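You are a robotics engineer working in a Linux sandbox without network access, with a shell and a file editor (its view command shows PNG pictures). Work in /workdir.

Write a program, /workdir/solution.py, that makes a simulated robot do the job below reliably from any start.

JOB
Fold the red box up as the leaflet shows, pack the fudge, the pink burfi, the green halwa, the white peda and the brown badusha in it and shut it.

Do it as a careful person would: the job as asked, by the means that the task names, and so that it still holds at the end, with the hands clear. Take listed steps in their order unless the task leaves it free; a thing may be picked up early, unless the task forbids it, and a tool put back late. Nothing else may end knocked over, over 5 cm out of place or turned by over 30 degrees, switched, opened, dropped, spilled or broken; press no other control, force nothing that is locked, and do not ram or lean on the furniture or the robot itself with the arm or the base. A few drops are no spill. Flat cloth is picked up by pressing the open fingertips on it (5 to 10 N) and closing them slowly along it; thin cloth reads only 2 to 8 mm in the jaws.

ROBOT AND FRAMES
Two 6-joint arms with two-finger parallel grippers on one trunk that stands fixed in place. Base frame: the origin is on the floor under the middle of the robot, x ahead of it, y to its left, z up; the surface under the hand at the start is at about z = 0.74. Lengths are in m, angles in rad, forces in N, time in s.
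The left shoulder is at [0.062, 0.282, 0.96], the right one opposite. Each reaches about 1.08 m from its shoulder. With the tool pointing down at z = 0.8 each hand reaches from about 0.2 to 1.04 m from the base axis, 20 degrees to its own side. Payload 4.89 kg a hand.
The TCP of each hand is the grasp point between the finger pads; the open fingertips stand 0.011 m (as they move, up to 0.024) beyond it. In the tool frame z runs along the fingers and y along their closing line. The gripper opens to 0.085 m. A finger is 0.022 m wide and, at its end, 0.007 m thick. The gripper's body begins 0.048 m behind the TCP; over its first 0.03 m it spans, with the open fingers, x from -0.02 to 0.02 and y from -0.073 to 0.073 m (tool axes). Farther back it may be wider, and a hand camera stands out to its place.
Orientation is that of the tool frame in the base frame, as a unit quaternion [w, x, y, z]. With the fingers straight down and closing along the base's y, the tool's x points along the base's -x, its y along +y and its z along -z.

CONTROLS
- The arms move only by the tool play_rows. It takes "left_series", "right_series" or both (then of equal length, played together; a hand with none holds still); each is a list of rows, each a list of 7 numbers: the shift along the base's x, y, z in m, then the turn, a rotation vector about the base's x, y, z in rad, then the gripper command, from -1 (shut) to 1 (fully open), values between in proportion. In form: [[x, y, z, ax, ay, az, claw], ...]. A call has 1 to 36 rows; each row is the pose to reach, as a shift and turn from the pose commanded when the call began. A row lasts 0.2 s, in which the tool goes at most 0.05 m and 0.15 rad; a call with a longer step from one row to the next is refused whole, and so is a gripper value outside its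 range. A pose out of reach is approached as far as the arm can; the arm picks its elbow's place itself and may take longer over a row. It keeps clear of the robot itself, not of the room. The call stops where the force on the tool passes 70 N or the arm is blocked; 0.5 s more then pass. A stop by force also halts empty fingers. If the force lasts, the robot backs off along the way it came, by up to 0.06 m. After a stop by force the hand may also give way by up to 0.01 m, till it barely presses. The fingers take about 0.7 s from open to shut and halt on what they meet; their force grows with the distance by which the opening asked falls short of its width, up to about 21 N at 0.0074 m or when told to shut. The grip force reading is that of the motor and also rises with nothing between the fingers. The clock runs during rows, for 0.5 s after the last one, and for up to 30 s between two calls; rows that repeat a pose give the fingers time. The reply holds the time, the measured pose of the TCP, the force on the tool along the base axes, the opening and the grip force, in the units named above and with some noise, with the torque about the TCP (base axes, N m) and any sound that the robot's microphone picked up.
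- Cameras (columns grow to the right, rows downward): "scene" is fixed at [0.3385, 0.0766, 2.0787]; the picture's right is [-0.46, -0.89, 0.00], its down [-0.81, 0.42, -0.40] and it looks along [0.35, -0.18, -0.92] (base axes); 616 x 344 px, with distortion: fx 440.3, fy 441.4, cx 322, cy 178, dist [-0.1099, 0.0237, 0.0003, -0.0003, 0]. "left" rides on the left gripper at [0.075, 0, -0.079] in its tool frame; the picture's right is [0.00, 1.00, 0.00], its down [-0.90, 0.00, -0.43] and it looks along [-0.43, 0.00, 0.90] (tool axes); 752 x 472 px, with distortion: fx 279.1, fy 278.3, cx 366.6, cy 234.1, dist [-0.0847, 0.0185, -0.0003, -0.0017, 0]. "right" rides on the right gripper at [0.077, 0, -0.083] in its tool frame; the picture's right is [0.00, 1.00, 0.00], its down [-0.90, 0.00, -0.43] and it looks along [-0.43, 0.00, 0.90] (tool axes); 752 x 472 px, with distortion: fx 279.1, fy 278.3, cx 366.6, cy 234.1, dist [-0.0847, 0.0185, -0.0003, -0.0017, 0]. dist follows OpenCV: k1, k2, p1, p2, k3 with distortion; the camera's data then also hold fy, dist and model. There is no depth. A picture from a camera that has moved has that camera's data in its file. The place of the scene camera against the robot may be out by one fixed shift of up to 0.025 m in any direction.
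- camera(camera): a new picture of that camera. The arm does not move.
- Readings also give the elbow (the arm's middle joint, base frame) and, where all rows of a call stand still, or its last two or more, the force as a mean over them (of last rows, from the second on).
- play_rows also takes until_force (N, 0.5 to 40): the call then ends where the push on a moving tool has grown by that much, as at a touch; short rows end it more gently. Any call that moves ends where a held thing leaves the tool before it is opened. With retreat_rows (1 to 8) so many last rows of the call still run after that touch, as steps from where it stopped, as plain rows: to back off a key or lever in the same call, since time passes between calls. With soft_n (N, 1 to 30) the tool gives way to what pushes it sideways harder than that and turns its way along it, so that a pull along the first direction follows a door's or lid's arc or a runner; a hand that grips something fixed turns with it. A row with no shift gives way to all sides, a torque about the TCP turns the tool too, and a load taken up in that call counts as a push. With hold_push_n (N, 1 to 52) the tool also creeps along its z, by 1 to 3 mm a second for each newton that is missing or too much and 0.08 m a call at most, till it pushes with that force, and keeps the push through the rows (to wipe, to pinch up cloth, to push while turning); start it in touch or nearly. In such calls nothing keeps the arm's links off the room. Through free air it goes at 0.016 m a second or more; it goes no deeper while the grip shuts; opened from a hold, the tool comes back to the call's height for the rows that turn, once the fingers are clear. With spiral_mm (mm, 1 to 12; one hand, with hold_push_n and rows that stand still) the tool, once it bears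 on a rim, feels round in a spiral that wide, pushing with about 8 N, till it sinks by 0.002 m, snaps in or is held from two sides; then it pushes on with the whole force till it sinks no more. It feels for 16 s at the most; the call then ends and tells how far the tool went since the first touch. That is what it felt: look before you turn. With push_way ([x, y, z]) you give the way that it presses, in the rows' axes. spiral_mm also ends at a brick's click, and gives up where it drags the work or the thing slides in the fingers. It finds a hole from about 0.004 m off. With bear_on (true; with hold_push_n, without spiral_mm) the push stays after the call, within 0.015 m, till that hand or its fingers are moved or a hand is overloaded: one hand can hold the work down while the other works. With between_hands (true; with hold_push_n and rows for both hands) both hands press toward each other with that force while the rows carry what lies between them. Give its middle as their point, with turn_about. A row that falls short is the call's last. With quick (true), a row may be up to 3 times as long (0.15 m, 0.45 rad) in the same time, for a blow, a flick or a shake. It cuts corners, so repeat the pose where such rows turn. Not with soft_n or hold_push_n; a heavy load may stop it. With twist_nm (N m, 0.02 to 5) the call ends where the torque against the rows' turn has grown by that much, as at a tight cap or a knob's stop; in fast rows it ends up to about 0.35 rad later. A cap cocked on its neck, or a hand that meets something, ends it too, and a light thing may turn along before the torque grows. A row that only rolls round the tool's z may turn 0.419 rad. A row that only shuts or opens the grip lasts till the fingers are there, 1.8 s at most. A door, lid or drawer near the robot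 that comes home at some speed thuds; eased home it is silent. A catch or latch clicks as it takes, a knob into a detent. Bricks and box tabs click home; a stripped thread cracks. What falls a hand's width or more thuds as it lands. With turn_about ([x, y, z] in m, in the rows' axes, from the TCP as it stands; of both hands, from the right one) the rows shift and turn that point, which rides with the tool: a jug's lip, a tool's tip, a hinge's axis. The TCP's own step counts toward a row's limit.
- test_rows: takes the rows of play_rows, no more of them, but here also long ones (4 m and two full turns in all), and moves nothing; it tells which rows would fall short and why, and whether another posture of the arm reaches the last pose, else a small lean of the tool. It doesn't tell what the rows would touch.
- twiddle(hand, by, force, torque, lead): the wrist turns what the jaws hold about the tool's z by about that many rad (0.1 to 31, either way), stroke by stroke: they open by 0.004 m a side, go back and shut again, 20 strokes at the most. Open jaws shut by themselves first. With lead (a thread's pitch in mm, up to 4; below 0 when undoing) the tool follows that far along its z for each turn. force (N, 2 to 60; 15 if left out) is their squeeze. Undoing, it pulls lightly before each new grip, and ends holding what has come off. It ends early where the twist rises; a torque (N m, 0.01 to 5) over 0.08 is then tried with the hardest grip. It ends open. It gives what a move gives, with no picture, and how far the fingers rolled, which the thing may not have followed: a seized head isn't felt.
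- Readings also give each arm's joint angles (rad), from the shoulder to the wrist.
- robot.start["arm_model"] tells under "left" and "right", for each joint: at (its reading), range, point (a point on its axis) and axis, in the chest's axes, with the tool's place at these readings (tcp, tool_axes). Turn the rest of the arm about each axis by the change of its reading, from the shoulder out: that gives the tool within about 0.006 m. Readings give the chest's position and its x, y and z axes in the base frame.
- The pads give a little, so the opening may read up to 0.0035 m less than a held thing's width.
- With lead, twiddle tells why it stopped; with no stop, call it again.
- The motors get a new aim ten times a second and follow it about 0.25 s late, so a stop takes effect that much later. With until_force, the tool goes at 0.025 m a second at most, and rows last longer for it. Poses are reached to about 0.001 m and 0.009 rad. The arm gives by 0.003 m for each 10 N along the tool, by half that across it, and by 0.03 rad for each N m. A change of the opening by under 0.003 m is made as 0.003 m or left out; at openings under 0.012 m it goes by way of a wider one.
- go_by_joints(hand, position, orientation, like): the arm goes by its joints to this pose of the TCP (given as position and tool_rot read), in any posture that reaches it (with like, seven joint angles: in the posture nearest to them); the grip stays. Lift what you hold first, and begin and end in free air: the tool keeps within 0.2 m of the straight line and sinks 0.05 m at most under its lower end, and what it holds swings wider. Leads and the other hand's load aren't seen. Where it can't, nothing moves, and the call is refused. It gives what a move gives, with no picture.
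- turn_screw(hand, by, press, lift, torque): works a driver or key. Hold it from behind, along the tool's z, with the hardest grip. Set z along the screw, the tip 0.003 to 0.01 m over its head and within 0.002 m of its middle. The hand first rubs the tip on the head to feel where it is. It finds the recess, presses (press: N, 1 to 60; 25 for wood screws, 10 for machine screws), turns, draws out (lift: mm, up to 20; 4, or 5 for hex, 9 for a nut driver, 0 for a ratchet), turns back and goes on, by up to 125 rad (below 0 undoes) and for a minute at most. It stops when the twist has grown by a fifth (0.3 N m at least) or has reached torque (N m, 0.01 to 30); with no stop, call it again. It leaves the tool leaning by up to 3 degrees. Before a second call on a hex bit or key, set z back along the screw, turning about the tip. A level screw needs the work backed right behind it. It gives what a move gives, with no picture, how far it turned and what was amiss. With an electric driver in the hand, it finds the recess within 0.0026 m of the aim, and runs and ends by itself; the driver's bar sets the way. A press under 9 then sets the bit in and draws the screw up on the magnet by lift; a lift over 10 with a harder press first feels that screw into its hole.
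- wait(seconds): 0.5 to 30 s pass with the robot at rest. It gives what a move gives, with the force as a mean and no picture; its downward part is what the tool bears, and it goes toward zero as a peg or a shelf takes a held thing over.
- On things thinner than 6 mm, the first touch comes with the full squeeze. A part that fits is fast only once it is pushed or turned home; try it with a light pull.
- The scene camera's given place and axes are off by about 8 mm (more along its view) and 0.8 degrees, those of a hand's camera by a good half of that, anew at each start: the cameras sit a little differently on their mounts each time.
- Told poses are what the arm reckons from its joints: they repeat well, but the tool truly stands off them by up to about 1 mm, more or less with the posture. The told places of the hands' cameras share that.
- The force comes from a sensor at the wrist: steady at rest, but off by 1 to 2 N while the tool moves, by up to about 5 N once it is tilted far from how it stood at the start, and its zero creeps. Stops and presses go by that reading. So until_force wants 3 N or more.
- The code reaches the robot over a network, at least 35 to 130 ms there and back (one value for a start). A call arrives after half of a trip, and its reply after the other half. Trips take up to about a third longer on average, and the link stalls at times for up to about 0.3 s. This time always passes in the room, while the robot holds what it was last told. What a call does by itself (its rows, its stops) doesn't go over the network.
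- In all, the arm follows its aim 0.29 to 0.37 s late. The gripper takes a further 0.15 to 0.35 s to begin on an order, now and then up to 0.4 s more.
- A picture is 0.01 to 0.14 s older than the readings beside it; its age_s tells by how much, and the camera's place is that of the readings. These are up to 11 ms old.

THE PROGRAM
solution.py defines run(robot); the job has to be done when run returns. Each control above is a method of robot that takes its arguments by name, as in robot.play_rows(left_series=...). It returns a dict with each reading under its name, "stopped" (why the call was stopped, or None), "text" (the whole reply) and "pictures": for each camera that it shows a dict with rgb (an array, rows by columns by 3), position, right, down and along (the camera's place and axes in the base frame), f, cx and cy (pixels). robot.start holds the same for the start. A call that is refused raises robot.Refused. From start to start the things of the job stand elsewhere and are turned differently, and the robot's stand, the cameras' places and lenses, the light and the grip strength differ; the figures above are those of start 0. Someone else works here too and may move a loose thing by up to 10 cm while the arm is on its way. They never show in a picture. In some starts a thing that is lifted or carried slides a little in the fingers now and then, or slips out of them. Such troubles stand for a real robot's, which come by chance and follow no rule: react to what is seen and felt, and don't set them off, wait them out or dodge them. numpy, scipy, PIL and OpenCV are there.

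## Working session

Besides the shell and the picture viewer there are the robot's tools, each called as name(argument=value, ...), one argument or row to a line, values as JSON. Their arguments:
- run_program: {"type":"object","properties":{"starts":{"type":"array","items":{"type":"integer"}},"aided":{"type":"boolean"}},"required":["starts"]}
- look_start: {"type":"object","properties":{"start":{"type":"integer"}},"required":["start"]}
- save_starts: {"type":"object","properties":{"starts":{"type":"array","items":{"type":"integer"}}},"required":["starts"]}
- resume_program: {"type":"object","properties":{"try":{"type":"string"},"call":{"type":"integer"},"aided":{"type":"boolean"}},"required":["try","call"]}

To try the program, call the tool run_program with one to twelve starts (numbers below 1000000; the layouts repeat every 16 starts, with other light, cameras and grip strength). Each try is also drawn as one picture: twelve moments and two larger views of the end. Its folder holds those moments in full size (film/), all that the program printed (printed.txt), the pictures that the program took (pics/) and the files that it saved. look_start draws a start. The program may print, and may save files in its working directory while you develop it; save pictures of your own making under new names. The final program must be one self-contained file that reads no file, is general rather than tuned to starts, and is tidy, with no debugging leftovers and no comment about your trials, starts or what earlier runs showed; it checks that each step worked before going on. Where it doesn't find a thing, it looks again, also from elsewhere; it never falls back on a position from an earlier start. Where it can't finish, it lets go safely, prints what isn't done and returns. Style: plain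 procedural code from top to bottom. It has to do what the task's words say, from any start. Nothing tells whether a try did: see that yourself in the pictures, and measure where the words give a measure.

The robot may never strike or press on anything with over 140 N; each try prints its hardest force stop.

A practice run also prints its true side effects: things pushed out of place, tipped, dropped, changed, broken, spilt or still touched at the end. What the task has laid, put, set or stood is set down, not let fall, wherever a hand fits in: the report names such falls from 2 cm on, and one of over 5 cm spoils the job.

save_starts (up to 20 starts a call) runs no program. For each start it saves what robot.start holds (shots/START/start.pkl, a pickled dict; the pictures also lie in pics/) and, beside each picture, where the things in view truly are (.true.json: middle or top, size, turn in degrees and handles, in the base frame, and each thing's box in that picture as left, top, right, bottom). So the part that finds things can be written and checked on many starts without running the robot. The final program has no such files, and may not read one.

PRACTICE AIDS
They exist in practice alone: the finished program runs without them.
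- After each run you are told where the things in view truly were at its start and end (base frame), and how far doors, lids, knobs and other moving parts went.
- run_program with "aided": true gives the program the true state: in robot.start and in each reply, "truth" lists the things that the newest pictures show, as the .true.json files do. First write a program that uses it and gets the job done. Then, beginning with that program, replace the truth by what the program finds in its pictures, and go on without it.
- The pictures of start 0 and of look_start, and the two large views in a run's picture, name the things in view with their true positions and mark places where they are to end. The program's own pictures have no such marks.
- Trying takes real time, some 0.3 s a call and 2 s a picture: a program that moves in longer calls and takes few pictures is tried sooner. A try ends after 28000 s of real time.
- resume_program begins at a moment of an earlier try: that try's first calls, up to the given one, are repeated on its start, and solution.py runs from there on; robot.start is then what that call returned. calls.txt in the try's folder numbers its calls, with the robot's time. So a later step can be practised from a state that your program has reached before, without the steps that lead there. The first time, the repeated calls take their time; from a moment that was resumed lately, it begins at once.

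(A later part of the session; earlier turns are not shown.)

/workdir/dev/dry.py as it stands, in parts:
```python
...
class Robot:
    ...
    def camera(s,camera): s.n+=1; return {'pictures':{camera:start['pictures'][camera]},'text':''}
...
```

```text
truly, at the start (base frame, m): red box middle [0.867, -0.215, 0.741], turned -172.0 degrees; fudge middle [0.753, 0.047, 0.755], turned -8.0 degrees; red box inside top [0.867, -0.216, 0.743], turned -172.0 degrees; pink burfi middle [0.758, 0.103, 0.754], turned -15.0 degrees; green halwa middle [0.774, 0.157, 0.754], turned -9.0 degrees; white peda middle [0.779, 0.213, 0.753], turned -11.0 degrees; brown badusha middle [0.796, 0.267, 0.754], turned -11.0 degrees; red box right side middle [0.766, -0.229, 0.741], turned to -0.0 degrees (shut 90.0, open 0.0); red box right back ear middle [0.781, -0.334, 0.741], turned to 0.0 degrees (shut 90.0, open 0.0); red box right front ear middle [0.751, -0.122, 0.741], turned to -0.0 degrees (shut 90.0, open 0.0); red box right lid wing middle [0.806, -0.438, 0.741], turned to 0.0 degrees (shut 90.0, open 0.0); red box back wall middle [0.882, -0.321, 0.741], turned to -0.0 degrees (shut 90.0, open 0.0); red box front wall middle [0.852, -0.108, 0.741], turned to -0.0 degrees (shut 90.0, open 0.0); steel sweet tray middle [0.772, 0.158, 0.745], turned -11.0 degrees; red box wall top middle [0.848, -0.08, 0.741], turned to -0.0 degrees (shut 90.0, open 0.0); red box inner wall middle [0.844, -0.052, 0.741], turned to 0.0 degrees (shut 90.0, open 0.0)
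truly, at the end (base frame, m): red box inside top [0.75, -0.105, 0.743], turned 179.0 degrees; red box back wall middle [0.749, -0.186, 0.767], turned to 87.6 degrees (shut 90.0, open 0.0); red box lid middle [0.75, -0.111, 0.79], turned to 94.3 degrees (shut 90.0, open 0.0); steel sweet tray middle [0.772, 0.158, 0.745], turned -11.0 degrees; red box wall top middle [0.751, -0.025, 0.792], turned to 92.6 degrees (shut 90.0, open 0.0); red box right lid wing middle [0.678, -0.107, 0.77], turned to 89.2 degrees (shut 90.0, open 0.0); red box left lid wing middle [0.823, -0.109, 0.77], turned to 88.7 degrees (shut 90.0, open 0.0); red box right side middle [0.674, -0.103, 0.767], turned to 89.8 degrees (shut 90.0, open 0.0); red box left side middle [0.827, -0.105, 0.767], turned to 89.7 degrees (shut 90.0, open 0.0); red box front wall middle [0.751, -0.022, 0.767], turned to 89.5 degrees (shut 90.0, open 0.0); red box inner wall middle [0.751, -0.029, 0.767], turned to 86.6 degrees (shut 90.0, open 0.0); red box lid flap middle [0.751, -0.033, 0.766], turned to 85.4 degrees (shut 90.0, open 0.0)
truly, parts that move: red box right side turns from 90 (shut) to 0 (open) degrees: -0 at the start, -0 to 147.5 on the way, 89.8 at the end; red box right back ear turns from 90 (shut) to 0 (open) degrees: 0 at the start, -27.7 to 172 on the way, 89.5 at the end; red box right front ear turns from 90 (shut) to 0 (open) degrees: -0 at the start, -27.7 to 155.2 on the way, 89.6 at the end; red box right lid wing turns from 90 (shut) to 0 (open) degrees: 0 at the start, 0 to 172 on the way, 89.2 at the end; red box back wall turns from 90 (shut) to 0 (open) degrees: -0 at the start, -0.6 to 90.5 on the way, 87.6 at the end; red box front wall turns from 90 (shut) to 0 (open) degrees: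 -0 at the start, -0.1 to 90.7 on the way, 89.5 at the end; red box wall top turns from 90 (shut) to 0 (open) degrees: -0 at the start, -0.1 to 93.9 on the way, 92.6 at the end; red box inner wall turns from 90 (shut) to 0 (open) degrees: 0 at the start, 0 to 133.7 on the way, 86.6 at the end
The box is folded, packed and shut.

start 63: the program ran to its end; ended at 877 s after 548 calls; force stops 0; side effects: none; picture: runs/072_start63/film.png
truly, at the start (base frame, m): red box middle [0.743, -0.096, 0.741], turned -160.0 degrees; fudge middle [0.869, 0.125, 0.755], turned -11.0 degrees; red box inside top [0.744, -0.098, 0.743], turned -160.0 degrees; pink burfi middle [0.877, 0.181, 0.754], turned -18.0 degrees; green halwa middle [0.897, 0.234, 0.754], turned -12.0 degrees; white peda middle [0.905, 0.29, 0.753], turned -14.0 degrees; brown badusha middle [0.924, 0.342, 0.754], turned -14.0 degrees; red box right side middle [0.647, -0.131, 0.741], turned to -0.0 degrees (shut 90.0, open 0.0); red box right back ear middle [0.684, -0.232, 0.741], turned to 0.0 degrees (shut 90.0, open 0.0); red box right front ear middle [0.611, -0.03, 0.741], turned to -0.0 degrees (shut 90.0, open 0.0); red box front wall middle [0.707, 0.004, 0.741], turned to -0.0 degrees (shut 90.0, open 0.0); red box back wall middle [0.78, -0.197, 0.741], turned to -0.0 degrees (shut 90.0, open 0.0); red box right lid wing middle [0.73, -0.327, 0.741], turned to 0.0 degrees (shut 90.0, open 0.0); red box wall top middle [0.697, 0.032, 0.741], turned to -0.0 degrees (shut 90.0, open 0.0); red box inner wall middle [0.687, 0.058, 0.741], turned to 0.0 degrees (shut 90.0, open 0.0); red box lid middle [0.815, -0.293, 0.741], turned to 0.0 degrees (shut 90.0, open 0.0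)
truly, at the end (base frame, m): red box inside top [0.745, -0.065, 0.743], turned -175.0 degrees; red box wall top middle [0.739, 0.015, 0.792], turned to 92.5 degrees (shut 90.0, open 0.0); red box back wall middle [0.752, -0.145, 0.767], turned to 87.6 degrees (shut 90.0, open 0.0); red box lid middle [0.746, -0.07, 0.79], turned to 94.3 degrees (shut 90.0, open 0.0); red box front wall middle [0.738, 0.019, 0.767], turned to 89.4 degrees (shut 90.0, open 0.0); red box inner wall middle [0.739, 0.011, 0.767], turned to 86.7 degrees (shut 90.0, open 0.0); red box lid flap middle [0.739, 0.007, 0.766], turned to 85.4 degrees (shut 90.0, open 0.0); steel sweet tray middle [0.894, 0.236, 0.745], turned -14.0 degrees; red box right front ear middle [0.691, 0.011, 0.767], turned to 89.6 degrees (shut 90.0, open 0.0); red box right lid wing middle [0.674, -0.074, 0.77], turned to 89.2 degrees (shut 90.0, open 0.0); red box right side middle [0.669, -0.07, 0.767], turned to 89.7 degrees (shut 90.0, open 0.0); red box left lid wing middle [0.818, -0.061, 0.77], turned to 89.1 degrees (shut 90.0, open 0.0); red box left side middle [0.822, -0.056, 0.767], turned to 89.8 degrees (shut 90.0, open 0.0)
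truly, parts that move: red box right side turns from 90 (shut) to 0 (open) degrees: -0 at the start, -0 to 146.6 on the way, 89.7 at the end; red box right back ear turns from 90 (shut) to 0 (open) degrees: 0 at the start, -25.4 to 172 on the way, 89.5 at the end; red box right front ear turns from 90 (shut) to 0 (open) degrees: -0 at the start, -25.5 to 152.9 on the way, 89.6 at the end; red box front wall turns from 90 (shut) to 0 (open) degrees: -0 at the start, -0.1 to 90.7 on the way, 89.4 at the end; red box back wall turns from 90 (shut) to 0 (open) degrees: -0 at the start, -0.9 to 90.5 on the way, 87.6 at the end; red box right lid wing turns from 90 (shut) to 0 (open) degrees: 0 at the start, 0 to 172 on the way, 89.2 at the end; red box wall top turns from 90 (shut) to 0 (open) degrees: -0 at the start, -0.1 to 93.9 on the way, 92.5 at the end; red box inner wall turns from 90 (shut) to 0 (open) degrees: 0 at the start, 0 to 134.5 on the way, 86.7 at the end
The box is folded, packed and shut.

start 64: the program ran to its end; ended at 890 s after 559 calls; force stops 0; side effects: none; picture: runs/072_start64/film.png
truly, at the start (base frame, m): red box middle [0.73, -0.286, 0.741], turned 157.0 degrees; fudge middle [0.803, 0.066, 0.755], turned -79.0 degrees; red box inside top [0.729, -0.287, 0.743], turned 157.0 degrees; pink burfi middle [0.857, 0.08, 0.754], turned -86.0 degrees; green halwa middle [0.913, 0.083, 0.754], turned -80.0 degrees; white peda middle [0.968, 0.097, 0.753], turned -82.0 degrees; brown badusha middle [1.024, 0.099, 0.754], turned -82.0 degrees; red box right back ear middle [0.594, -0.343, 0.741], turned to 0.0 degrees (shut 90.0, open 0.0); red box right side middle [0.636, -0.245, 0.741], turned to -0.0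 degrees (shut 90.0, open 0.0); red box back wall middle [0.687, -0.384, 0.741], turned to -0.0 degrees (shut 90.0, open 0.0); red box right lid wing middle [0.562, -0.445, 0.741], turned to 0.0 degrees (shut 90.0, open 0.0); red box right front ear middle [0.678, -0.147, 0.741], turned to -0.0 degrees (shut 90.0, open 0.0); steel sweet tray middle [0.914, 0.086, 0.745], turned -82.0 degrees; red box lid middle [0.647, -0.478, 0.741], turned to -0.0 degrees (shut 90.0, open 0.0); red box front wall middle [0.772, -0.187, 0.741], turned to -0.0 degrees (shut 90.0, open 0.0); red box left back ear middle [0.781, -0.424, 0.741], turned to 0.0 degrees (shut 90.0, open 0.0)
truly, at the end (base frame, m): red box middle [0.735, -0.103, 0.741], turned 179.0 degrees; red box inside top [0.735, -0.104, 0.743], turned 179.0 degrees; red box back wall middle [0.733, -0.185, 0.767], turned to 87.6 degrees (shut 90.0, open 0.0); red box lid middle [0.735, -0.11, 0.79], turned to 94.3 degrees (shut 90.0, open 0.0); red box wall top middle [0.736, -0.024, 0.792], turned to 91.5 degrees (shut 90.0, open 0.0); red box left lid wing middle [0.807, -0.109, 0.77], turned to 89.5 degrees (shut 90.0, open 0.0); red box right lid wing middle [0.662, -0.106, 0.77], turned to 89.6 degrees (shut 90.0, open 0.0); red box left side middle [0.811, -0.104, 0.767], turned to 89.6 degrees (shut 90.0, open 0.0); red box right side middle [0.658, -0.101, 0.767], turned to 89.6 degrees (shut 90.0, open 0.0); steel sweet tray middle [0.914, 0.086, 0.745], turned -82.0 degrees; red box front wall middle [0.736, -0.021, 0.767], turned to 89.4 degrees (shut 90.0, open 0.0); red box inner wall middle [0.736, -0.028, 0.767], turned to 87.7 degrees (shut 90.0, open 0.0); red box lid flap middle [0.736, -0.033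, 0.766], turned to 85.4 degrees (shut 90.0, open 0.0); leaflet middle [1.048, -0.372, 0.873], turned -94.0 degrees
truly, parts that move: red box right back ear turns from 90 (shut) to 0 (open) degrees: 0 at the start, -28.5 to 172 on the way, 89.5 at the end; red box right side turns from 90 (shut) to 0 (open) degrees: -0 at the start, -0 to 148 on the way, 89.6 at the end; red box back wall turns from 90 (shut) to 0 (open) degrees: -0 at the start, -0.8 to 90.5 on the way, 87.6 at the end; red box right lid wing turns from 90 (shut) to 0 (open) degrees: 0 at the start, 0 to 172 on the way, 89.6 at the end; red box right front ear turns from 90 (shut) to 0 (open) degrees: -0 at the start, -28.6 to 156.2 on the way, 89.6 at the end; red box lid turns from 90 (shut) to 0 (open) degrees: -0 at the start, -0 to 94.3 on the way, 94.3 at the end; red box front wall turns from 90 (shut) to 0 (open) degrees: -0 at the start, -0.1 to 90.7 on the way, 89.4 at the end; red box left back ear turns from 90 (shut) to 0 (open) degrees: 0 at the start, -22.5 to 172 on the way, 90.9 at the end
The box is folded, packed and shut.

start 65: the program ran to its end; ended at 975 s after 600 calls; force stops 0; side effects: none; picture: runs/072_start65/film.png
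truly, at the start (base frame, m): red box middle [0.839, -0.295, 0.741], turned -170.0 degrees; fudge middle [1.007, -0.049, 0.755], turned 81.0 degrees; red box inside top [0.839, -0.297, 0.743], turned -170.0 degrees; pink burfi middle [0.951, -0.044, 0.754], turned 74.0 degrees; green halwa middle [0.898, -0.027, 0.754], turned 80.0 degrees; white peda middle [0.842, -0.021, 0.753], turned 78.0 degrees; brown badusha middle [0.788, -0.004, 0.754], turned 78.0 degrees; red box right back ear middle [0.756, -0.418, 0.741], turned to 0.0 degrees (shut 90.0, open 0.0); red box right side middle [0.738, -0.312, 0.741], turned to -0.0 degrees (shut 90.0, open 0.0); red box right front ear middle [0.72, -0.206, 0.741], turned to -0.0 degrees (shut 90.0, open 0.0); red box right lid wing middle [0.783, -0.52, 0.741], turned to 0.0 degrees (shut 90.0, open 0.0); red box back wall middle [0.856, -0.401, 0.741], turned to -0.0 degrees (shut 90.0, open 0.0); red box lid middle [0.873, -0.502, 0.741], turned to 0.0 degrees (shut 90.0, open 0.0); red box front wall middle [0.821, -0.189, 0.741], turned to -0.0 degrees (shut 90.0, open 0.0); red box wall top middle [0.816, -0.161, 0.741], turned to -0.0 degrees (shut 90.0, open 0.0); red box inner wall middle [0.811, -0.133, 0.741], turned to 0.0 degrees (shut 90.0, open 0.0)
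truly, at the end (base frame, m): red box middle [0.732, -0.167, 0.741], turned 171.0 degrees; red box inside top [0.732, -0.169, 0.743], turned 171.0 degrees; red box lid middle [0.731, -0.174, 0.79], turned to 94.1 degrees (shut 90.0, open 0.0); red box back wall middle [0.72, -0.249, 0.767], turned to 87.6 degrees (shut 90.0, open 0.0); red box right back ear middle [0.673, -0.237, 0.767], turned to 89.5 degrees (shut 90.0, open 0.0); red box left lid wing middle [0.803, -0.182, 0.77], turned to 89.4 degrees (shut 90.0, open 0.0); red box left side middle [0.808, -0.179, 0.767], turned to 89.7 degrees (shut 90.0, open 0.0); red box wall top middle [0.744, -0.089, 0.792], turned to 92.4 degrees (shut 90.0, open 0.0); red box right lid wing middle [0.66, -0.16, 0.77], turned to 89.0 degrees (shut 90.0, open 0.0); red box right side middle [0.657, -0.155, 0.767], turned to 89.7 degrees (shut 90.0, open 0.0); red box lid flap middle [0.743, -0.098, 0.767], turned to 85.6 degrees (shut 90.0, open 0.0); red box inner wall middle [0.744, -0.093, 0.767], turned to 86.8 degrees (shut 90.0, open 0.0); red box front wall middle [0.745, -0.086, 0.767], turned to 89.5 degrees (shut 90.0, open 0.0); steel sweet tray middle [0.896, -0.029, 0.745], turned 78.0 degrees
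truly, parts that move: red box right back ear turns from 90 (shut) to 0 (open) degrees: 0 at the start, -27.5 to 172 on the way, 89.5 at the end; red box right side turns from 90 (shut) to 0 (open) degrees: -0 at the start, -0 to 147.5 on the way, 89.7 at the end; red box right front ear turns from 90 (shut) to 0 (open) degrees: -0 at the start, -27.6 to 155 on the way, 89.6 at the end; red box right lid wing turns from 90 (shut) to 0 (open) degrees: 0 at the start, 0 to 172 on the way, 89 at the end; red box back wall turns from 90 (shut) to 0 (open) degrees: -0 at the start, -1.1 to 90.5 on the way, 87.6 at the end; red box lid turns from 90 (shut) to 0 (open) degrees: 0 at the start, -0.6 to 94.2 on the way, 94.1 at the end; red box front wall turns from 90 (shut) to 0 (open) degrees: -0 at the start, -0.1 to 90.7 on the way, 89.5 at the end; red box wall top turns from 90 (shut) to 0 (open) degrees: -0 at the start, -0.1 to 93.8 on the way, 92.4 at the end
Trying again, since the lid does not stay shut.
The box is folded, packed and shut.

start 66: the program ran to its end; ended at 884 s after 535 calls; force stops 0; side effects: none; picture: runs/072_start66/film.png
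truly, at the start (base frame, m): red box middle [0.685, -0.331, 0.741], turned 175.0 degrees; fudge middle [0.712, -0.034, 0.755], turned -43.0 degrees; red box inside top [0.685, -0.333, 0.743], turned 175.0 degrees; pink burfi middle [0.748, 0.009, 0.754], turned -50.0 degrees; green halwa middle [0.793, 0.044, 0.754], turned -44.0 degrees; white peda middle [0.829, 0.087, 0.753], turned -46.0 degrees; brown badusha middle [0.874, 0.121, 0.754], turned -46.0 degrees; red box right side middle [0.583, -0.323, 0.741], turned to -0.0 degrees (shut 90.0, open 0.0); red box right back ear middle [0.575, -0.43, 0.741], turned to 0.0 degrees (shut 90.0, open 0.0); red box back wall middle [0.676, -0.438, 0.741], turned to -0.0 degrees (shut 90.0, open 0.0); red box right front ear middle [0.592, -0.216, 0.741], turned to -0.0 degrees (shut 90.0, open 0.0); red box front wall middle [0.693, -0.224, 0.741], turned to -0.0 degrees (shut 90.0, open 0.0); red box wall top middle [0.696, -0.196, 0.741], turned to -0.0 degrees (shut 90.0, open 0.0); red box right lid wing middle [0.577, -0.536, 0.741], turned to 0.0 degrees (shut 90.0, open 0.0); red box left side middle [0.787, -0.339, 0.741], turned to -0.0 degrees (shut 90.0, open 0.0); red box lid middle [0.668, -0.54, 0.741], turned to 0.0 degrees (shut 90.0, open 0.0)
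truly, at the end (base frame, m): red box inside top [0.691, -0.2, 0.743], turned 175.0 degrees; red box lid middle [0.69, -0.206, 0.79], turned to 94.0 degrees (shut 90.0, open 0.0); red box left lid wing middle [0.763, -0.21, 0.771], turned to 89.2 degrees (shut 90.0, open 0.0); red box back wall middle [0.683, -0.281, 0.767], turned to 87.6 degrees (shut 90.0, open 0.0); red box left side middle [0.767, -0.206, 0.767], turned to 89.7 degrees (shut 90.0, open 0.0); red box wall top middle [0.698, -0.12, 0.792], turned to 92.5 degrees (shut 90.0, open 0.0); red box right lid wing middle [0.619, -0.196, 0.771], turned to 89.3 degrees (shut 90.0, open 0.0); red box lid flap middle [0.698, -0.129, 0.767], turned to 85.7 degrees (shut 90.0, open 0.0); red box right side middle [0.615, -0.191, 0.767], turned to 89.7 degrees (shut 90.0, open 0.0); red box inner wall middle [0.698, -0.124, 0.767], turned to 86.7 degrees (shut 90.0, open 0.0); red box front wall middle [0.699, -0.117, 0.767], turned to 89.5 degrees (shut 90.0, open 0.0); steel sweet tray middle [0.791, 0.047, 0.745], turned -46.0 degrees
truly, parts that move: red box right side turns from 90 (shut) to 0 (open) degrees: -0 at the start, -0 to 148.1 on the way, 89.7 at the end; red box right back ear turns from 90 (shut) to 0 (open) degrees: 0 at the start, -28.7 to 172 on the way, 89.5 at the end; red box back wall turns from 90 (shut) to 0 (open) degrees: -0 at the start, -0.5 to 90.5 on the way, 87.6 at the end; red box right front ear turns from 90 (shut) to 0 (open) degrees: -0 at the start, -28.7 to 155.9 on the way, 89.6 at the end; red box front wall turns from 90 (shut) to 0 (open) degrees: -0 at the start, -0.2 to 90.7 on the way, 89.5 at the end; red box wall top turns from 90 (shut) to 0 (open) degrees: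 -0 at the start, -0.1 to 93.9 on the way, 92.5 at the end; red box right lid wing turns from 90 (shut) to 0 (open) degrees: 0 at the start, 0 to 172 on the way, 89.3 at the end; red box left side turns from 90 (shut) to 0 (open) degrees: -0 at the start, -0 to 145.8 on the way, 89.7 at the end
The box is folded, packed and shut.

start 67: the program ran to its end; ended at 859 s after 548 calls; force stops 0; side effects: none; picture: runs/072_start67/film.png
truly, at the start (base frame, m): red box middle [0.792, -0.128, 0.741], turned -160.0 degrees; fudge middle [0.74, 0.254, 0.755], turned -111.0 degrees; red box inside top [0.793, -0.13, 0.743], turned -160.0 degrees; pink burfi middle [0.794, 0.237, 0.754], turned -118.0 degrees; green halwa middle [0.843, 0.208, 0.754], turned -112.0 degrees; white peda middle [0.896, 0.191, 0.753], turned -114.0 degrees; brown badusha middle [0.945, 0.163, 0.754], turned -114.0 degrees; red box right front ear middle [0.659, -0.062, 0.741], turned to -0.0 degrees (shut 90.0, open 0.0); red box right side middle [0.696, -0.163, 0.741], turned to -0.0 degrees (shut 90.0, open 0.0); steel sweet tray middle [0.845, 0.211, 0.745], turned -114.0 degrees; red box right back ear middle [0.733, -0.263, 0.741], turned to 0.0 degrees (shut 90.0, open 0.0); red box front wall middle [0.755, -0.027, 0.741], turned to -0.0 degrees (shut 90.0, open 0.0); red box wall top middle [0.745, 0.0, 0.741], turned to -0.0 degrees (shut 90.0, open 0.0); red box inner wall middle [0.735, 0.027, 0.741], turned to 0.0 degrees (shut 90.0, open 0.0); red box back wall middle [0.829, -0.229, 0.741], turned to -0.0 degrees (shut 90.0, open 0.0)
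truly, at the end (base frame, m): red box inside top [0.749, -0.048, 0.743], turned -179.0 degrees; red box wall top middle [0.748, 0.032, 0.793], turned to 90.5 degrees (shut 90.0, open 0.0); red box back wall middle [0.75, -0.129, 0.767], turned to 87.6 degrees (shut 90.0, open 0.0); red box front wall middle [0.748, 0.036, 0.767], turned to 89.4 degrees (shut 90.0, open 0.0); steel sweet tray middle [0.845, 0.211, 0.745], turned -114.0 degrees; red box inner wall middle [0.748, 0.028, 0.767], turned to 88.7 degrees (shut 90.0, open 0.0); red box lid flap middle [0.748, 0.024, 0.766], turned to 85.3 degrees (shut 90.0, open 0.0); red box lid middle [0.749, -0.053, 0.79], turned to 94.4 degrees (shut 90.0, open 0.0); red box left lid wing middle [0.821, -0.05, 0.77], turned to 89.2 degrees (shut 90.0, open 0.0); red box left side middle [0.826, -0.045, 0.767], turned to 89.6 degrees (shut 90.0, open 0.0); red box right lid wing middle [0.677, -0.052, 0.77], turned to 89.0 degrees (shut 90.0, open 0.0); red box right side middle [0.673, -0.047, 0.767], turned to 90.4 degrees (shut 90.0, open 0.0)
truly, parts that move: red box right front ear turns from 90 (shut) to 0 (open) degrees: -0 at the start, -27.7 to 155.8 on the way, 89.6 at the end; red box right side turns from 90 (shut) to 0 (open) degrees: -0 at the start, -0 to 147.5 on the way, 90.4 at the end; red box right back ear turns from 90 (shut) to 0 (open) degrees: 0 at the start, -27.7 to 172 on the way, 89.5 at the end; red box front wall turns from 90 (shut) to 0 (open) degrees: -0 at the start, -0.1 to 90.7 on the way, 89.4 at the end; red box wall top turns from 90 (shut) to 0 (open) degrees: -0 at the start, -0.1 to 91.7 on the way, 90.5 at the end; red box inner wall turns from 90 (shut) to 0 (open) degrees: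 0 at the start, 0 to 136.4 on the way, 88.7 at the end; red box back wall turns from 90 (shut) to 0 (open) degrees: -0 at the start, -0.9 to 90.5 on the way, 87.6 at the end; red box right lid wing turns from 90 (shut) to 0 (open) degrees: 0 at the start, 0 to 172 on the way, 89 at the end
The box is folded, packed and shut.
```

```bash
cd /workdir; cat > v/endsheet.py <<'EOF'
import cv2,numpy as np,glob,sys
tiles=[]
for r in sorted(glob.glob('/workdir/runs/%s_start*'%sys.argv[1])):
    L=sorted(glob.glob(r+'/pics/*_left.png')); R=sorted(glob.glob(r+'/pics/*_right.png'))
    k=-3-3*open(r+'/printed.txt').read().count('stay shut')
    a=cv2.resize(cv2.imread(L[k])[0:340,190:550],(240,226)); b=cv2.resize(cv2.imread(R[-1])[0:340,340:700],(240,226))
    t=np.hstack([a,b]); cv2.putText(t,r[-2:],(4,22),0,0.8,(255,255,0),2); tiles.append(t)
while len(tiles)%3: tiles.append(tiles[0]*0)
cv2.imwrite('/tmp/o.png',np.vstack([np.hstack(tiles[i:i+3]) for i in range(0,len(tiles),3)]))
EOF
python3 v/endsheet.py 072; python3 - <<'EOF'
import cv2,numpy as np,glob
r='/workdir/runs/072_start65'
rows=[]
for k in (-4,-2,-1):
    rows.append(np.hstack([cv2.resize(cv2.imread(sorted(glob.glob(r+'/pics/*_%s.png'%c))[k]),(540,338)) for c in ('left','right','scene')]))
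cv2.imwrite('/tmp/p.png',np.vstack(rows))
EOF
ls runs/072_start65/pics/*.png | tail -15 | xargs -n1 basename | tr '\n' ' '; echo; sed -n '45,215p' runs/072_start57/calls.txt | awk '{printf "%s:%s%s ", $1,$2,substr($4,1,1)}'
```

```text
598_left.png 599_right.png 600_scene.png 603_left.png 604_right.png 605_scene.png 608_left.png 609_right.png 610_scene.png 617_left.png 618_right.png 619_scene.png 630_left.png 631_right.png 632_scene.png 
45:52.6c 46:55.9p 47:56.0c 48:56.1c 49:56.2c 50:59.9p 51:60.0c 52:60.0c 53:60.1c 54:62.3p 55:64.4p 56:66.3p 57:67.8p 58:67.8c 59:67.9c 60:68.0c 61:72.3p 62:74.2p 63:75.3p 64:77.0p 65:78.7p 66:80.4p 67:82.1p 68:83.8p 69:85.5p 70:88.1p 71:91.8p 72:95.3p 73:100.4p 74:103.0p 75:106.4p 76:106.5c 77:106.6c 78:106.7c 79:111.0p 80:111.0c 81:111.1c 82:111.2c 83:112.9p 84:114.9p 85:116.2p 86:117.1p 87:119.3p 88:119.3c 89:119.4c 90:119.5c 91:122.1p 92:124.1p 93:124.2c 94:124.3c 95:124.3c 96:127.5p 97:127.5c 98:127.6c 99:127.7c 100:129.8p 101:130.7p 102:132.8p 103:134.7p 104:136.2p 105:136.3c 106:136.3c 107:136.4c 108:140.3p 109:145.3p 110:148.6p 111:150.7p 112:150.8c 113:150.9c 114:151.0c 115:153.2p 116:155.6p 117:155.6c 118:155.7c 119:155.8c 120:157.7p 121:159.7p 122:161.9p 123:164.1p 124:164.2c 125:164.2c 126:164.3c 127:166.6p 128:168.5p 129:168.6c 130:168.7c 131:168.8c 132:170.9p 133:170.9c 134:171.0c 135:171.1c 136:173.4p 137:175.5p 138:177.4p 139:178.9p 140:179.0c 141:179.1c 142:179.1c 143:184.4p 144:186.3p 145:187.2p 146:189.6p 147:191.3p 148:193.0p 149:194.7p 150:196.4p 151:198.1p 152:199.8p 153:201.5p 154:205.2p 155:208.4p 156:213.3p 157:216.6p 158:218.3p 159:218.3c 160:218.4c 161:218.5c 162:221.7p 163:229.0p 164:231.9p 165:233.9p 166:234.0c 167:234.1c 168:234.2c 169:236.9p 170:244.2p 171:247.1p 172:248.8p 173:248.8c 174:248.9c 175:249.0c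 176:251.4p 177:253.4p 178:253.5c 179:253.6c 180:253.7c 181:256.0p 182:258.1p 183:260.7p 184:263.0p 185:263.1c 186:263.1c 187:263.2c 188:267.7p 189:275.9p 190:278.8p 191:282.9p 192:282.9c 193:283.1c 194:283.1c 195:285.4p 196:287.1p 197:287.2c 198:287.3c 199:287.4c 200:289.6p 201:291.8p 202:294.4p 203:296.7p 204:296.7c 205:296.8c 206:296.9c 207:302.1p 208:310.5p 209:313.4p 210:316.9p 211:316.9c 212:317.0c 213:317.1c 214:319.4p 215:321.6p 
```

View /tmp/o.png

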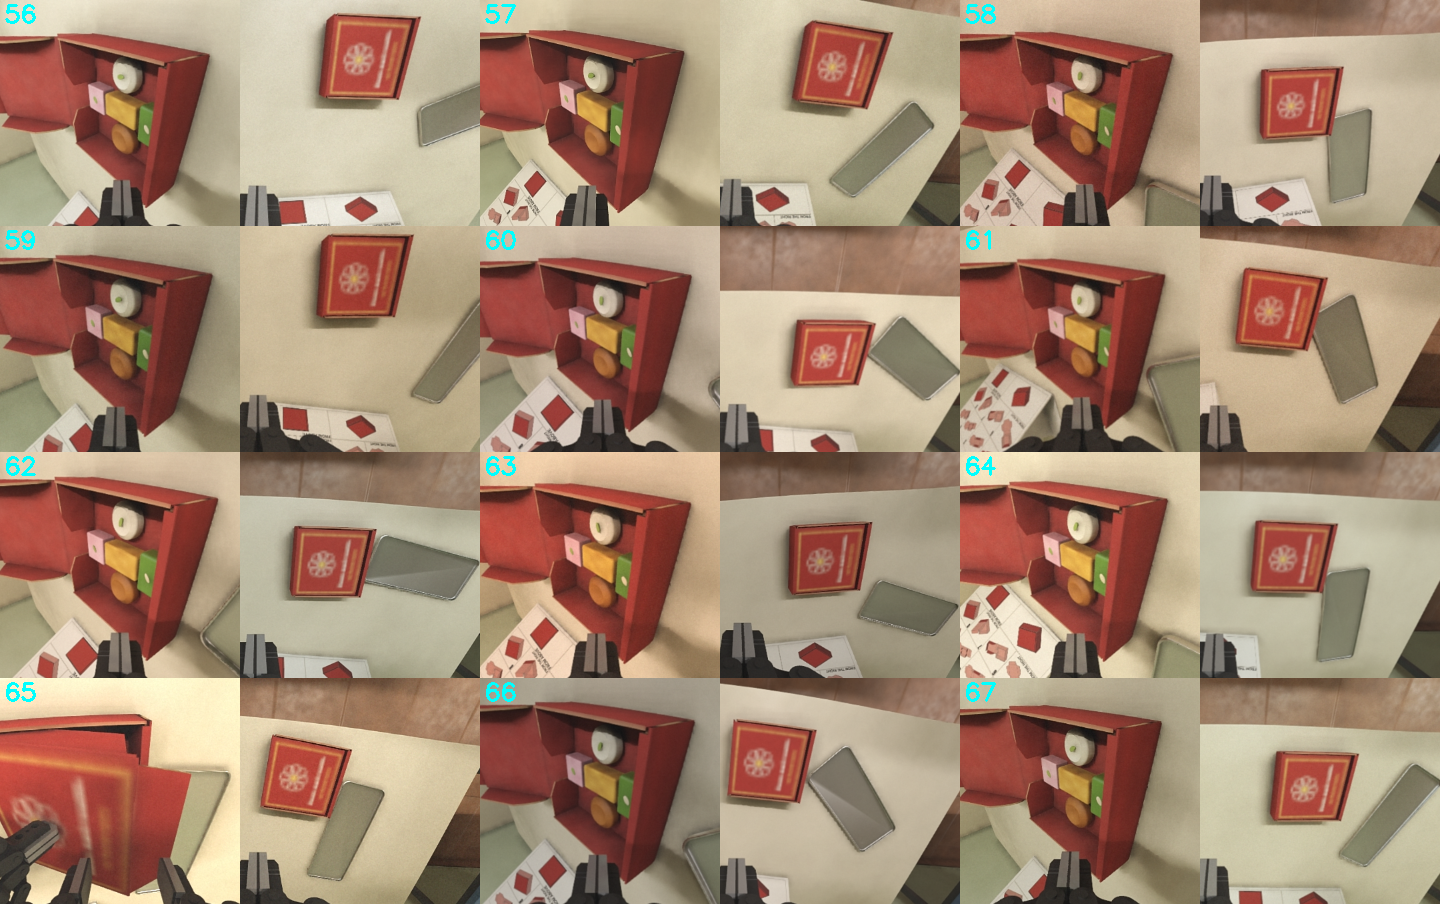

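View /tmp/p.png

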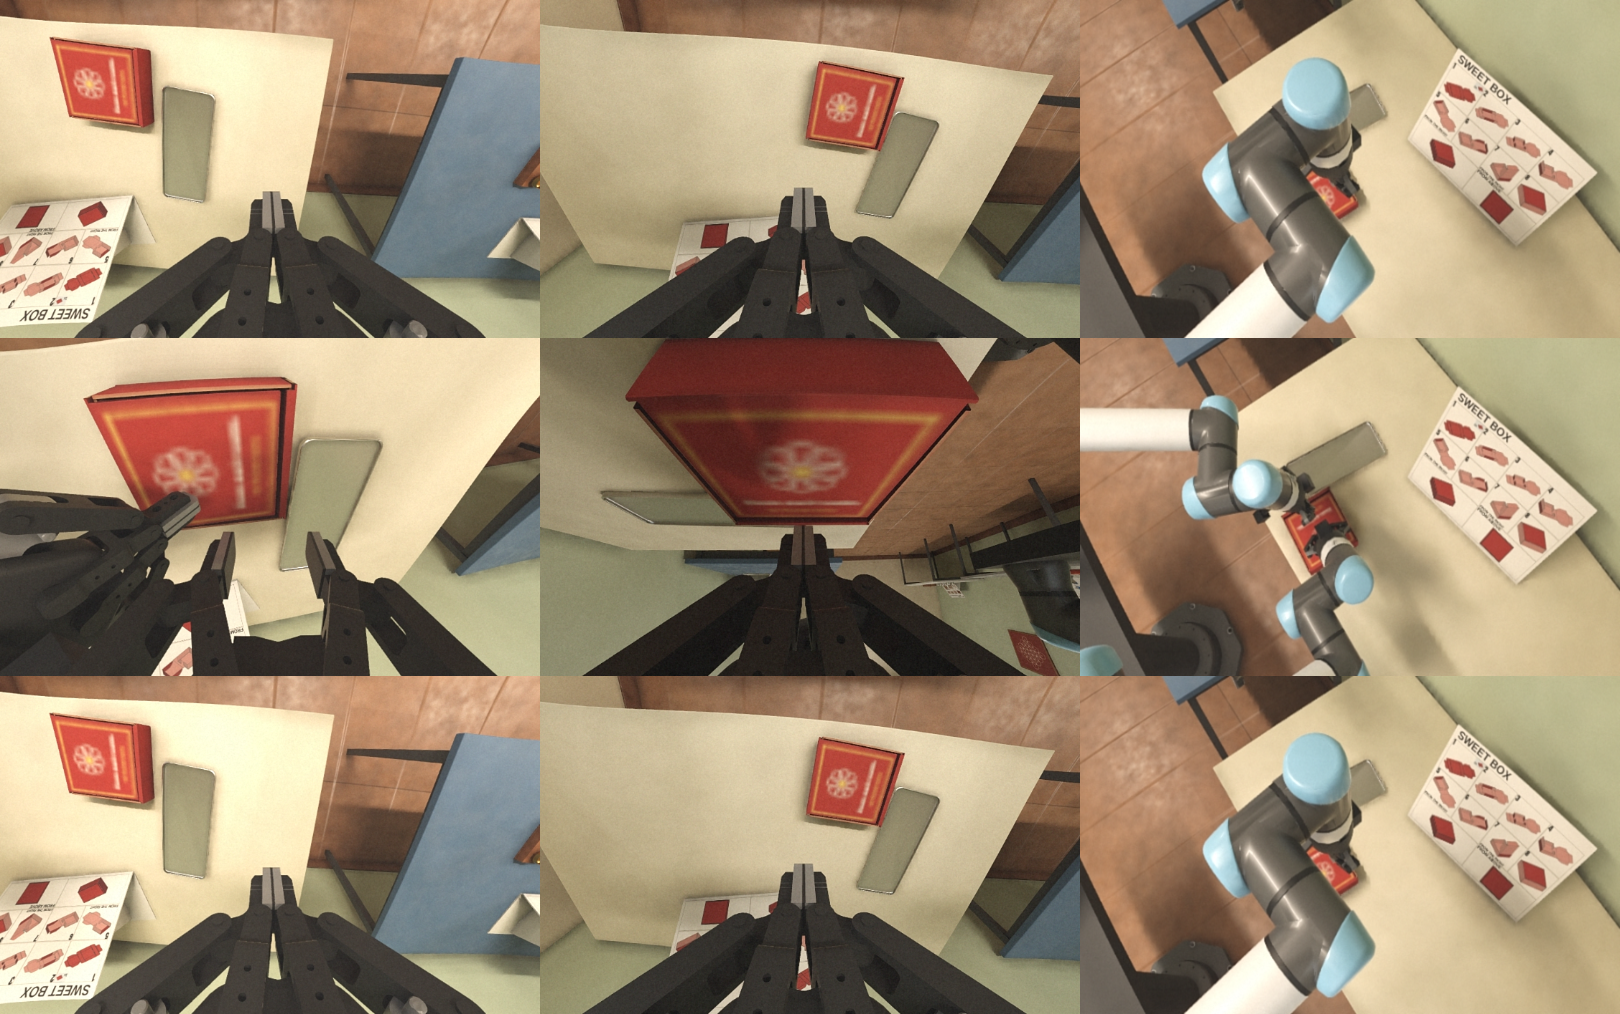

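```bash
cd /workdir && for f in runs/05[456]_start*/log.txt runs/068*/log.txt; do echo -n "$(echo $f | cut -c6-16) "; grep -E "over_fold<fold_side.* (RS|LS)=1[34]" $f | sed -E 's/.*(r\([^)]*\) F\([^)]*\)).*(([RL])S=[0-9]+).*/\1 \2/' | tr '\n' ' '; grep -oE "(RS|LS) [0-9]+/[0-9]+" $f | head -2 | tr '\n' ' '; echo; done; echo; grep -h "LOOK" runs/05[456]_start*/log.txt runs/068*/log.txt | grep -oE "BW [0-9]+/8[78] LID [0-9]+/9[0-9]" | tr '\n' ';'; echo; python3 - <<'EOF'
import glob,re,collections,numpy as np
D=collections.defaultdict(list)
for f in glob.glob('/workdir/runs/05[456]_start*/log.txt')+glob.glob('/workdir/runs/068*/log.txt'):
    for l in open(f):
        for m in re.finditer(r'F\(([^)]*)\)',l):
            D[l.split()[2]].append(np.linalg.norm([float(x) for x in m.group(1).split()]))
for k,v in sorted(D.items(),key=lambda kv:-max(kv[1]))[:12]: print(k,round(max(v)))
EOF
```

```text
054_start19 r(54.9 -45.0 24.9) F(0.3 -15.8 13.5) RS=147 r(55.5 49.5 25.9) F(-0.1 16.4 11.4) LS=146 RS 75/76 LS 73/75 
054_start21 r(54.5 -47.3 24.4) F(0.4 -18.1 15.1) RS=148 r(55.6 48.8 26.3) F(-0.6 14.8 11.0) LS=146 RS 73/76 LS 73/75 
054_start22 r(54.7 -45.8 24.4) F(0.6 -15.1 12.5) RS=148 r(55.5 50.0 25.8) F(0.7 16.9 11.5) LS=146 RS 75/76 LS 74/75 
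054_start23 r(54.9 -43.1 24.2) F(0.2 -16.3 13.7) RS=148 r(55.3 50.4 25.9) F(-1.0 16.5 9.7) LS=146 RS 72/76 LS 73/75 
054_start24 r(54.1 -47.6 23.8) F(0.4 -17.2 15.8) RS=147 r(54.4 48.3 26.0) F(0.5 14.9 12.2) LS=146 RS 75/75 LS 73/75 
054_start25 r(55.3 -44.8 24.3) F(-1.0 -17.6 14.2) RS=148 r(55.3 51.6 25.6) F(0.6 17.6 10.2) LS=146 RS 73/76 LS 73/75 
055_start26 r(55.6 -43.2 24.4) F(0.8 -16.4 13.6) RS=148 r(55.0 51.9 26.0) F(-0.3 16.6 12.0) LS=146 RS 73/76 LS 74/76 
055_start27 r(54.5 -42.7 23.7) F(0.1 -16.9 14.9) RS=148 r(54.5 50.3 25.5) F(0.6 16.3 10.9) LS=146 RS 73/76 LS 73/76 
055_start28 r(55.2 -43.6 24.7) F(-0.2 -16.1 12.9) RS=147 r(56.0 52.0 25.3) F(0.5 15.6 10.8) LS=146 RS 75/76 RS 73/76 
055_start29 r(55.1 -46.8 23.8) F(-0.1 -15.7 12.6) RS=148 r(55.0 47.6 26.0) F(-0.8 14.8 10.8) LS=146 RS 72/76 LS 73/75 
055_start30 r(55.2 -46.9 24.0) F(0.4 -16.4 14.2) RS=147 r(55.1 50.4 25.6) F(0.4 15.0 10.9) LS=146 RS 72/76 LS 73/75 
055_start31 r(55.2 -46.1 23.9) F(-0.2 -15.4 13.7) RS=148 r(55.2 48.8 25.9) F(-0.0 15.0 11.3) LS=146 RS 72/76 LS 73/75 
056_start32 
056_start33 
056_start34 
056_start36 
056_start44 
056_start47 
068_start48 r(54.3 -46.4 24.2) F(0.8 -17.8 13.7) RS=148 r(55.1 47.1 26.2) F(0.6 15.5 9.4) LS=145 RS 69/76 LS 72/74 
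068_start49 r(55.3 -46.6 24.2) F(-0.1 -16.5 13.9) RS=148 r(55.8 51.7 25.4) F(0.1 16.6 11.1) LS=146 RS 77/76 LS 73/75 

BW 86/88 LID 110/94;BW 86/88 LID 115/94;BW 88/88 LID 92/94;BW 84/88 LID 90/94;BW 85/88 LID 101/94;BW 86/88 LID 90/94;BW 84/88 LID 138/94;BW 87/88 LID 93/94;BW 85/88 LID 128/94;BW 88/88 LID 108/94;BW 87/88 LID 85/94;BW 88/88 LID 90/94;BW 86/88 LID 89/94;
bear_down<hold 47
bear_down<seat_front 44
bear_down<click_front 27
over_fold<fold_side 24
raise_edge<fold_side 21
raise_edge<fold_wing 21
raise_edge<fold_flap 19
raise_edge<raise_front 19
bear_down<roll_front 18
roll_front<persist 16
raise_back_wall<persist 14
set_jaws<roll_front 14
```

```bash
cd /workdir && cp solution.py v/solution_072.py && cat > solution.py <<'EOF'
def run(robot):
    print([l for l in robot.start['text'].split('\n') if 'position' in l or 'force' in l or 'stop' in l or 'torque' in l or 'rot' in l])
    seen={}
    for c in ('left','right','scene'):
        for t in robot.camera(camera=c)['truth']: seen[t['name']]=t
    print({k:(t['centre'],t.get('now',t.get('yaw'))) for k,t in seen.items() if k in ('red box','red box right side','red box right back ear')})
    open('/workdir/not_final')
EOF
```

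```text
(no output)
```

resume_program(
  try="072_start57",
  call=73,
  aided=true,
)

```text
start 57: the program crashed; ended at 101 s after 3 calls; force stops 1, the hardest at 70 N; side effects: wr sweet box is still touched; wr sweet box right side is still touched; picture: runs/073_start57/film.png
truly, at the start (base frame, m): red box middle [0.671, -0.302, 0.741], turned 148.0 degrees; fudge middle [0.781, 0.204, 0.755], turned -123.0 degrees; red box inside top [0.671, -0.303, 0.743], turned 148.0 degrees; pink burfi middle [0.83, 0.176, 0.754], turned -130.0 degrees; green halwa middle [0.872, 0.138, 0.754], turned -124.0 degrees; white peda middle [0.921, 0.111, 0.753], turned -126.0 degrees; brown badusha middle [0.963, 0.073, 0.754], turned -126.0 degrees; red box right side middle [0.585, -0.247, 0.741], turned to -0.0 degrees (shut 90.0, open 0.0); red box right back ear middle [0.528, -0.337, 0.741], turned to 0.0 degrees (shut 90.0, open 0.0); red box right front ear middle [0.643, -0.156, 0.741], turned to -0.0 degrees (shut 90.0, open 0.0); red box back wall middle [0.614, -0.392, 0.741], turned to -0.0 degrees (shut 90.0, open 0.0); red box front wall middle [0.729, -0.211, 0.741], turned to -0.0 degrees (shut 90.0, open 0.0); red box wall top middle [0.745, -0.187, 0.741], turned to -0.0 degrees (shut 90.0, open 0.0); red box inner wall middle [0.76, -0.163, 0.741], turned to 0.0 degrees (shut 90.0, open 0.0); red box left side middle [0.758, -0.357, 0.741], turned to -0.0 degrees (shut 90.0, open 0.0); red box right lid wing middle [0.48, -0.432, 0.741], turned to 0.0 degrees (shut 90.0, open 0.0)
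truly, at the end (base frame, m): red box middle [0.663, -0.185, 0.741], turned 177.0 degrees; fudge middle [0.781, 0.204, 0.755], turned -123.0 degrees; red box inside top [0.662, -0.187, 0.743], turned 177.0 degrees; pink burfi middle [0.83, 0.176, 0.754], turned -130.0 degrees; green halwa middle [0.872, 0.138, 0.754], turned -124.0 degrees; white peda middle [0.921, 0.111, 0.753], turned -126.0 degrees; brown badusha middle [0.963, 0.073, 0.754], turned -126.0 degrees; red box front wall middle [0.668, -0.078, 0.742], turned to 0.8 degrees (shut 90.0, open 0.0); red box right back ear middle [0.596, -0.287, 0.764], turned to -17.3 degrees (shut 90.0, open 0.0); red box right side middle [0.606, -0.182, 0.757], turned to 141.5 degrees (shut 90.0, open 0.0); red box right front ear middle [0.606, -0.076, 0.764], turned to -17.2 degrees (shut 90.0, open 0.0); red box wall top middle [0.669, -0.049, 0.742], turned to -0.1 degrees (shut 90.0, open 0.0); red box back wall middle [0.657, -0.292, 0.742], turned to 0.1 degrees (shut 90.0, open 0.0); red box inner wall middle [0.671, -0.02, 0.743], turned to 0.0 degrees (shut 90.0, open 0.0); red box left front ear middle [0.77, -0.082, 0.742], turned to 0.3 degrees (shut 90.0, open 0.0); red box left side middle [0.765, -0.19, 0.742], turned to 0.2 degrees (shut 90.0, open 0.0)
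truly, parts that move: red box right side turns from 90 (shut) to 0 (open) degrees: -0 at the start, -0 to 141.9 on the way, 141.5 at the end; red box right back ear turns from 90 (shut) to 0 (open) degrees: 0 at the start, -18.3 to 0 on the way, -17.3 at the end; red box right front ear turns from 90 (shut) to 0 (open) degrees: -0 at the start, -18.3 to -0 on the way, -17.2 at the end; red box back wall turns from 90 (shut) to 0 (open) degrees: -0 at the start, -0 to 0.1 on the way, 0.1 at the end; red box front wall turns from 90 (shut) to 0 (open) degrees: -0 at the start, -0 to 0.8 on the way, 0.8 at the end; red box wall top turns from 90 (shut) to 0 (open) degrees: -0 at the start, -0.1 to -0 on the way, -0.1 at the end; red box inner wall turns from 90 (shut) to 0 (open) degrees: 0 at the start, 0 to 0.1 on the way, 0 at the end; red box left side turns from 90 (shut) to 0 (open) degrees: -0 at the start, -0 to 0.2 on the way, 0.2 at the end
['left_position: [0.6604, -0.1207, 0.7666]', 'left_tool_rot: [0.092, 0.051, 0.947, -0.304]', 'left_ft_force: [-2.4, 2.9, 6.0]', 'left_torque: [0.07, -0.04, 0.1]', 'left_finger_force: 0.4', 'right_position: [0.6039, -0.2353, 0.7918]', 'right_tool_rot: [-0.006, 0.052, 0.999, -0.003]', 'right_ft_force: [-0.6, 0.4, 4.6]', 'right_torque: [0.02, -0.01, 0.0]', 'right_finger_force: 20.0', 'chest position: [-0.0004, -0.0002, 0.96]', 'stops so far: 1, the hardest at 70 N', 'stopped in row 21 (left hand): the force on the tool passed its limit at 70 N (the readings are from after the stop); the commanded pose is now the measured one']
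{'red box': ([0.663, -0.185, 0.741], 177.0), 'red box right back ear': ([0.596, -0.287, 0.764], -17.4), 'red box right side': ([0.606, -0.182, 0.757], 141.6)}
Traceback (most recent call last):
  File "solution.py", line 7, in run
    open('/workdir/not_final')
    ~~~~^^^^^^^^^^^^^^^^^^^^^^
FileNotFoundError: [Errno 2] No such file or directory: '/workdir/not_final'
```

resume_program(
  try="072_start57",
  call=72,
  aided=true,
)

```text
start 57: the program crashed; ended at 96 s after 3 calls; force stops 0; side effects: wr sweet box is still touched; picture: runs/074_start57/film.png
truly, at the start (base frame, m): red box middle [0.671, -0.302, 0.741], turned 148.0 degrees; fudge middle [0.781, 0.204, 0.755], turned -123.0 degrees; red box inside top [0.671, -0.303, 0.743], turned 148.0 degrees; pink burfi middle [0.83, 0.176, 0.754], turned -130.0 degrees; green halwa middle [0.872, 0.138, 0.754], turned -124.0 degrees; white peda middle [0.921, 0.111, 0.753], turned -126.0 degrees; brown badusha middle [0.963, 0.073, 0.754], turned -126.0 degrees; red box right side middle [0.585, -0.247, 0.741], turned to -0.0 degrees (shut 90.0, open 0.0); red box right back ear middle [0.528, -0.337, 0.741], turned to 0.0 degrees (shut 90.0, open 0.0); red box right front ear middle [0.643, -0.156, 0.741], turned to -0.0 degrees (shut 90.0, open 0.0); red box back wall middle [0.614, -0.392, 0.741], turned to -0.0 degrees (shut 90.0, open 0.0); red box front wall middle [0.729, -0.211, 0.741], turned to -0.0 degrees (shut 90.0, open 0.0); red box wall top middle [0.745, -0.187, 0.741], turned to -0.0 degrees (shut 90.0, open 0.0); red box inner wall middle [0.76, -0.163, 0.741], turned to 0.0 degrees (shut 90.0, open 0.0); red box left side middle [0.758, -0.357, 0.741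], turned to -0.0 degrees (shut 90.0, open 0.0); red box right lid wing middle [0.48, -0.432, 0.741], turned to 0.0 degrees (shut 90.0, open 0.0)
truly, at the end (base frame, m): red box middle [0.66, -0.185, 0.741], turned 176.0 degrees; fudge middle [0.781, 0.204, 0.755], turned -123.0 degrees; red box inside top [0.66, -0.187, 0.743], turned 176.0 degrees; pink burfi middle [0.83, 0.176, 0.754], turned -130.0 degrees; green halwa middle [0.872, 0.138, 0.754], turned -124.0 degrees; white peda middle [0.921, 0.111, 0.753], turned -126.0 degrees; brown badusha middle [0.963, 0.073, 0.754], turned -126.0 degrees; red box front wall middle [0.668, -0.078, 0.742], turned to 0.1 degrees (shut 90.0, open 0.0); red box right side middle [0.559, -0.177, 0.75], turned to 18.7 degrees (shut 90.0, open 0.0); red box right back ear middle [0.551, -0.284, 0.75], turned to 0.0 degrees (shut 90.0, open 0.0); red box wall top middle [0.67, -0.049, 0.742], turned to -0.0 degrees (shut 90.0, open 0.0); red box inner wall middle [0.672, -0.021, 0.742], turned to 0.0 degrees (shut 90.0, open 0.0); red box right front ear middle [0.568, -0.07, 0.75], turned to 0.0 degrees (shut 90.0, open 0.0); red box left front ear middle [0.77, -0.086, 0.742], turned to 0.0 degrees (shut 90.0, open 0.0); red box left side middle [0.762, -0.193, 0.742], turned to 0.0 degrees (shut 90.0, open 0.0); red box back wall middle [0.652, -0.292, 0.741], turned to 0.0 degrees (shut 90.0, open 0.0)
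truly, parts that move: red box right side turns from 90 (shut) to 0 (open) degrees: -0 at the start, -0 to 45 on the way, 18.7 at the end; red box right back ear turns from 90 (shut) to 0 (open) degrees: 0 at the start, 0 to 0 on the way, 0 at the end; red box right front ear turns from 90 (shut) to 0 (open) degrees: -0 at the start, -0 to -0 on the way, 0 at the end; red box back wall turns from 90 (shut) to 0 (open) degrees: -0 at the start, -0 to -0 on the way, 0 at the end; red box front wall turns from 90 (shut) to 0 (open) degrees: -0 at the start, -0 to 0.1 on the way, 0.1 at the end; red box wall top turns from 90 (shut) to 0 (open) degrees: -0 at the start, -0.1 to -0 on the way, -0 at the end; red box inner wall turns from 90 (shut) to 0 (open) degrees: 0 at the start, 0 to 0.1 on the way, 0 at the end; red box left side turns from 90 (shut) to 0 (open) degrees: -0 at the start, -0 to -0 on the way, 0 at the end
['left_position: [0.6601, -0.121, 0.765]', 'left_tool_rot: [0.093, 0.053, 0.948, -0.3]', 'left_ft_force: [2.5, 0.8, 45.0]', 'left_torque: [-0.28, 0.16, 0.15]', 'left_finger_force: 18.2', 'right_position: [0.5197, -0.2267, 0.7689]', 'right_tool_rot: [0.0, 0.052, 0.999, -0.002]', 'right_ft_force: [-0.5, -0.2, -1.0]', 'right_torque: [0.01, -0.07, 0.0]', 'right_finger_force: 19.9', 'chest position: [-0.0006, 0.0003, 0.9599]', "stopped in row 15 (right hand): the force on the tool changed by as much as was asked; the commanded pose now lies on the row's line, as far along as the tool got"]
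{'red box': ([0.66, -0.185, 0.741], 176.0), 'red box right side': ([0.559, -0.177, 0.75], 18.7), 'red box right back ear': ([0.551, -0.284, 0.75], 0.0)}
Traceback (most recent call last):
  File "solution.py", line 7, in run
    open('/workdir/not_final')
    ~~~~^^^^^^^^^^^^^^^^^^^^^^
FileNotFoundError: [Errno 2] No such file or directory: '/workdir/not_final'
```

```bash
cd /workdir && cp v/solution_072.py solution.py && python3 - <<'EOF'
import cv2,numpy as np,glob
rows=[]
for r in ('074','073'):
    rows.append(np.hstack([cv2.resize(cv2.imread(sorted(glob.glob('/workdir/runs/%s_start57/pics/*_%s.png'%(r,c)))[-1]),(600,376)) for c in ('left','right','scene')]))
cv2.imwrite('/tmp/p.png',np.vstack(rows))
EOF
```

```text
(no output)
```

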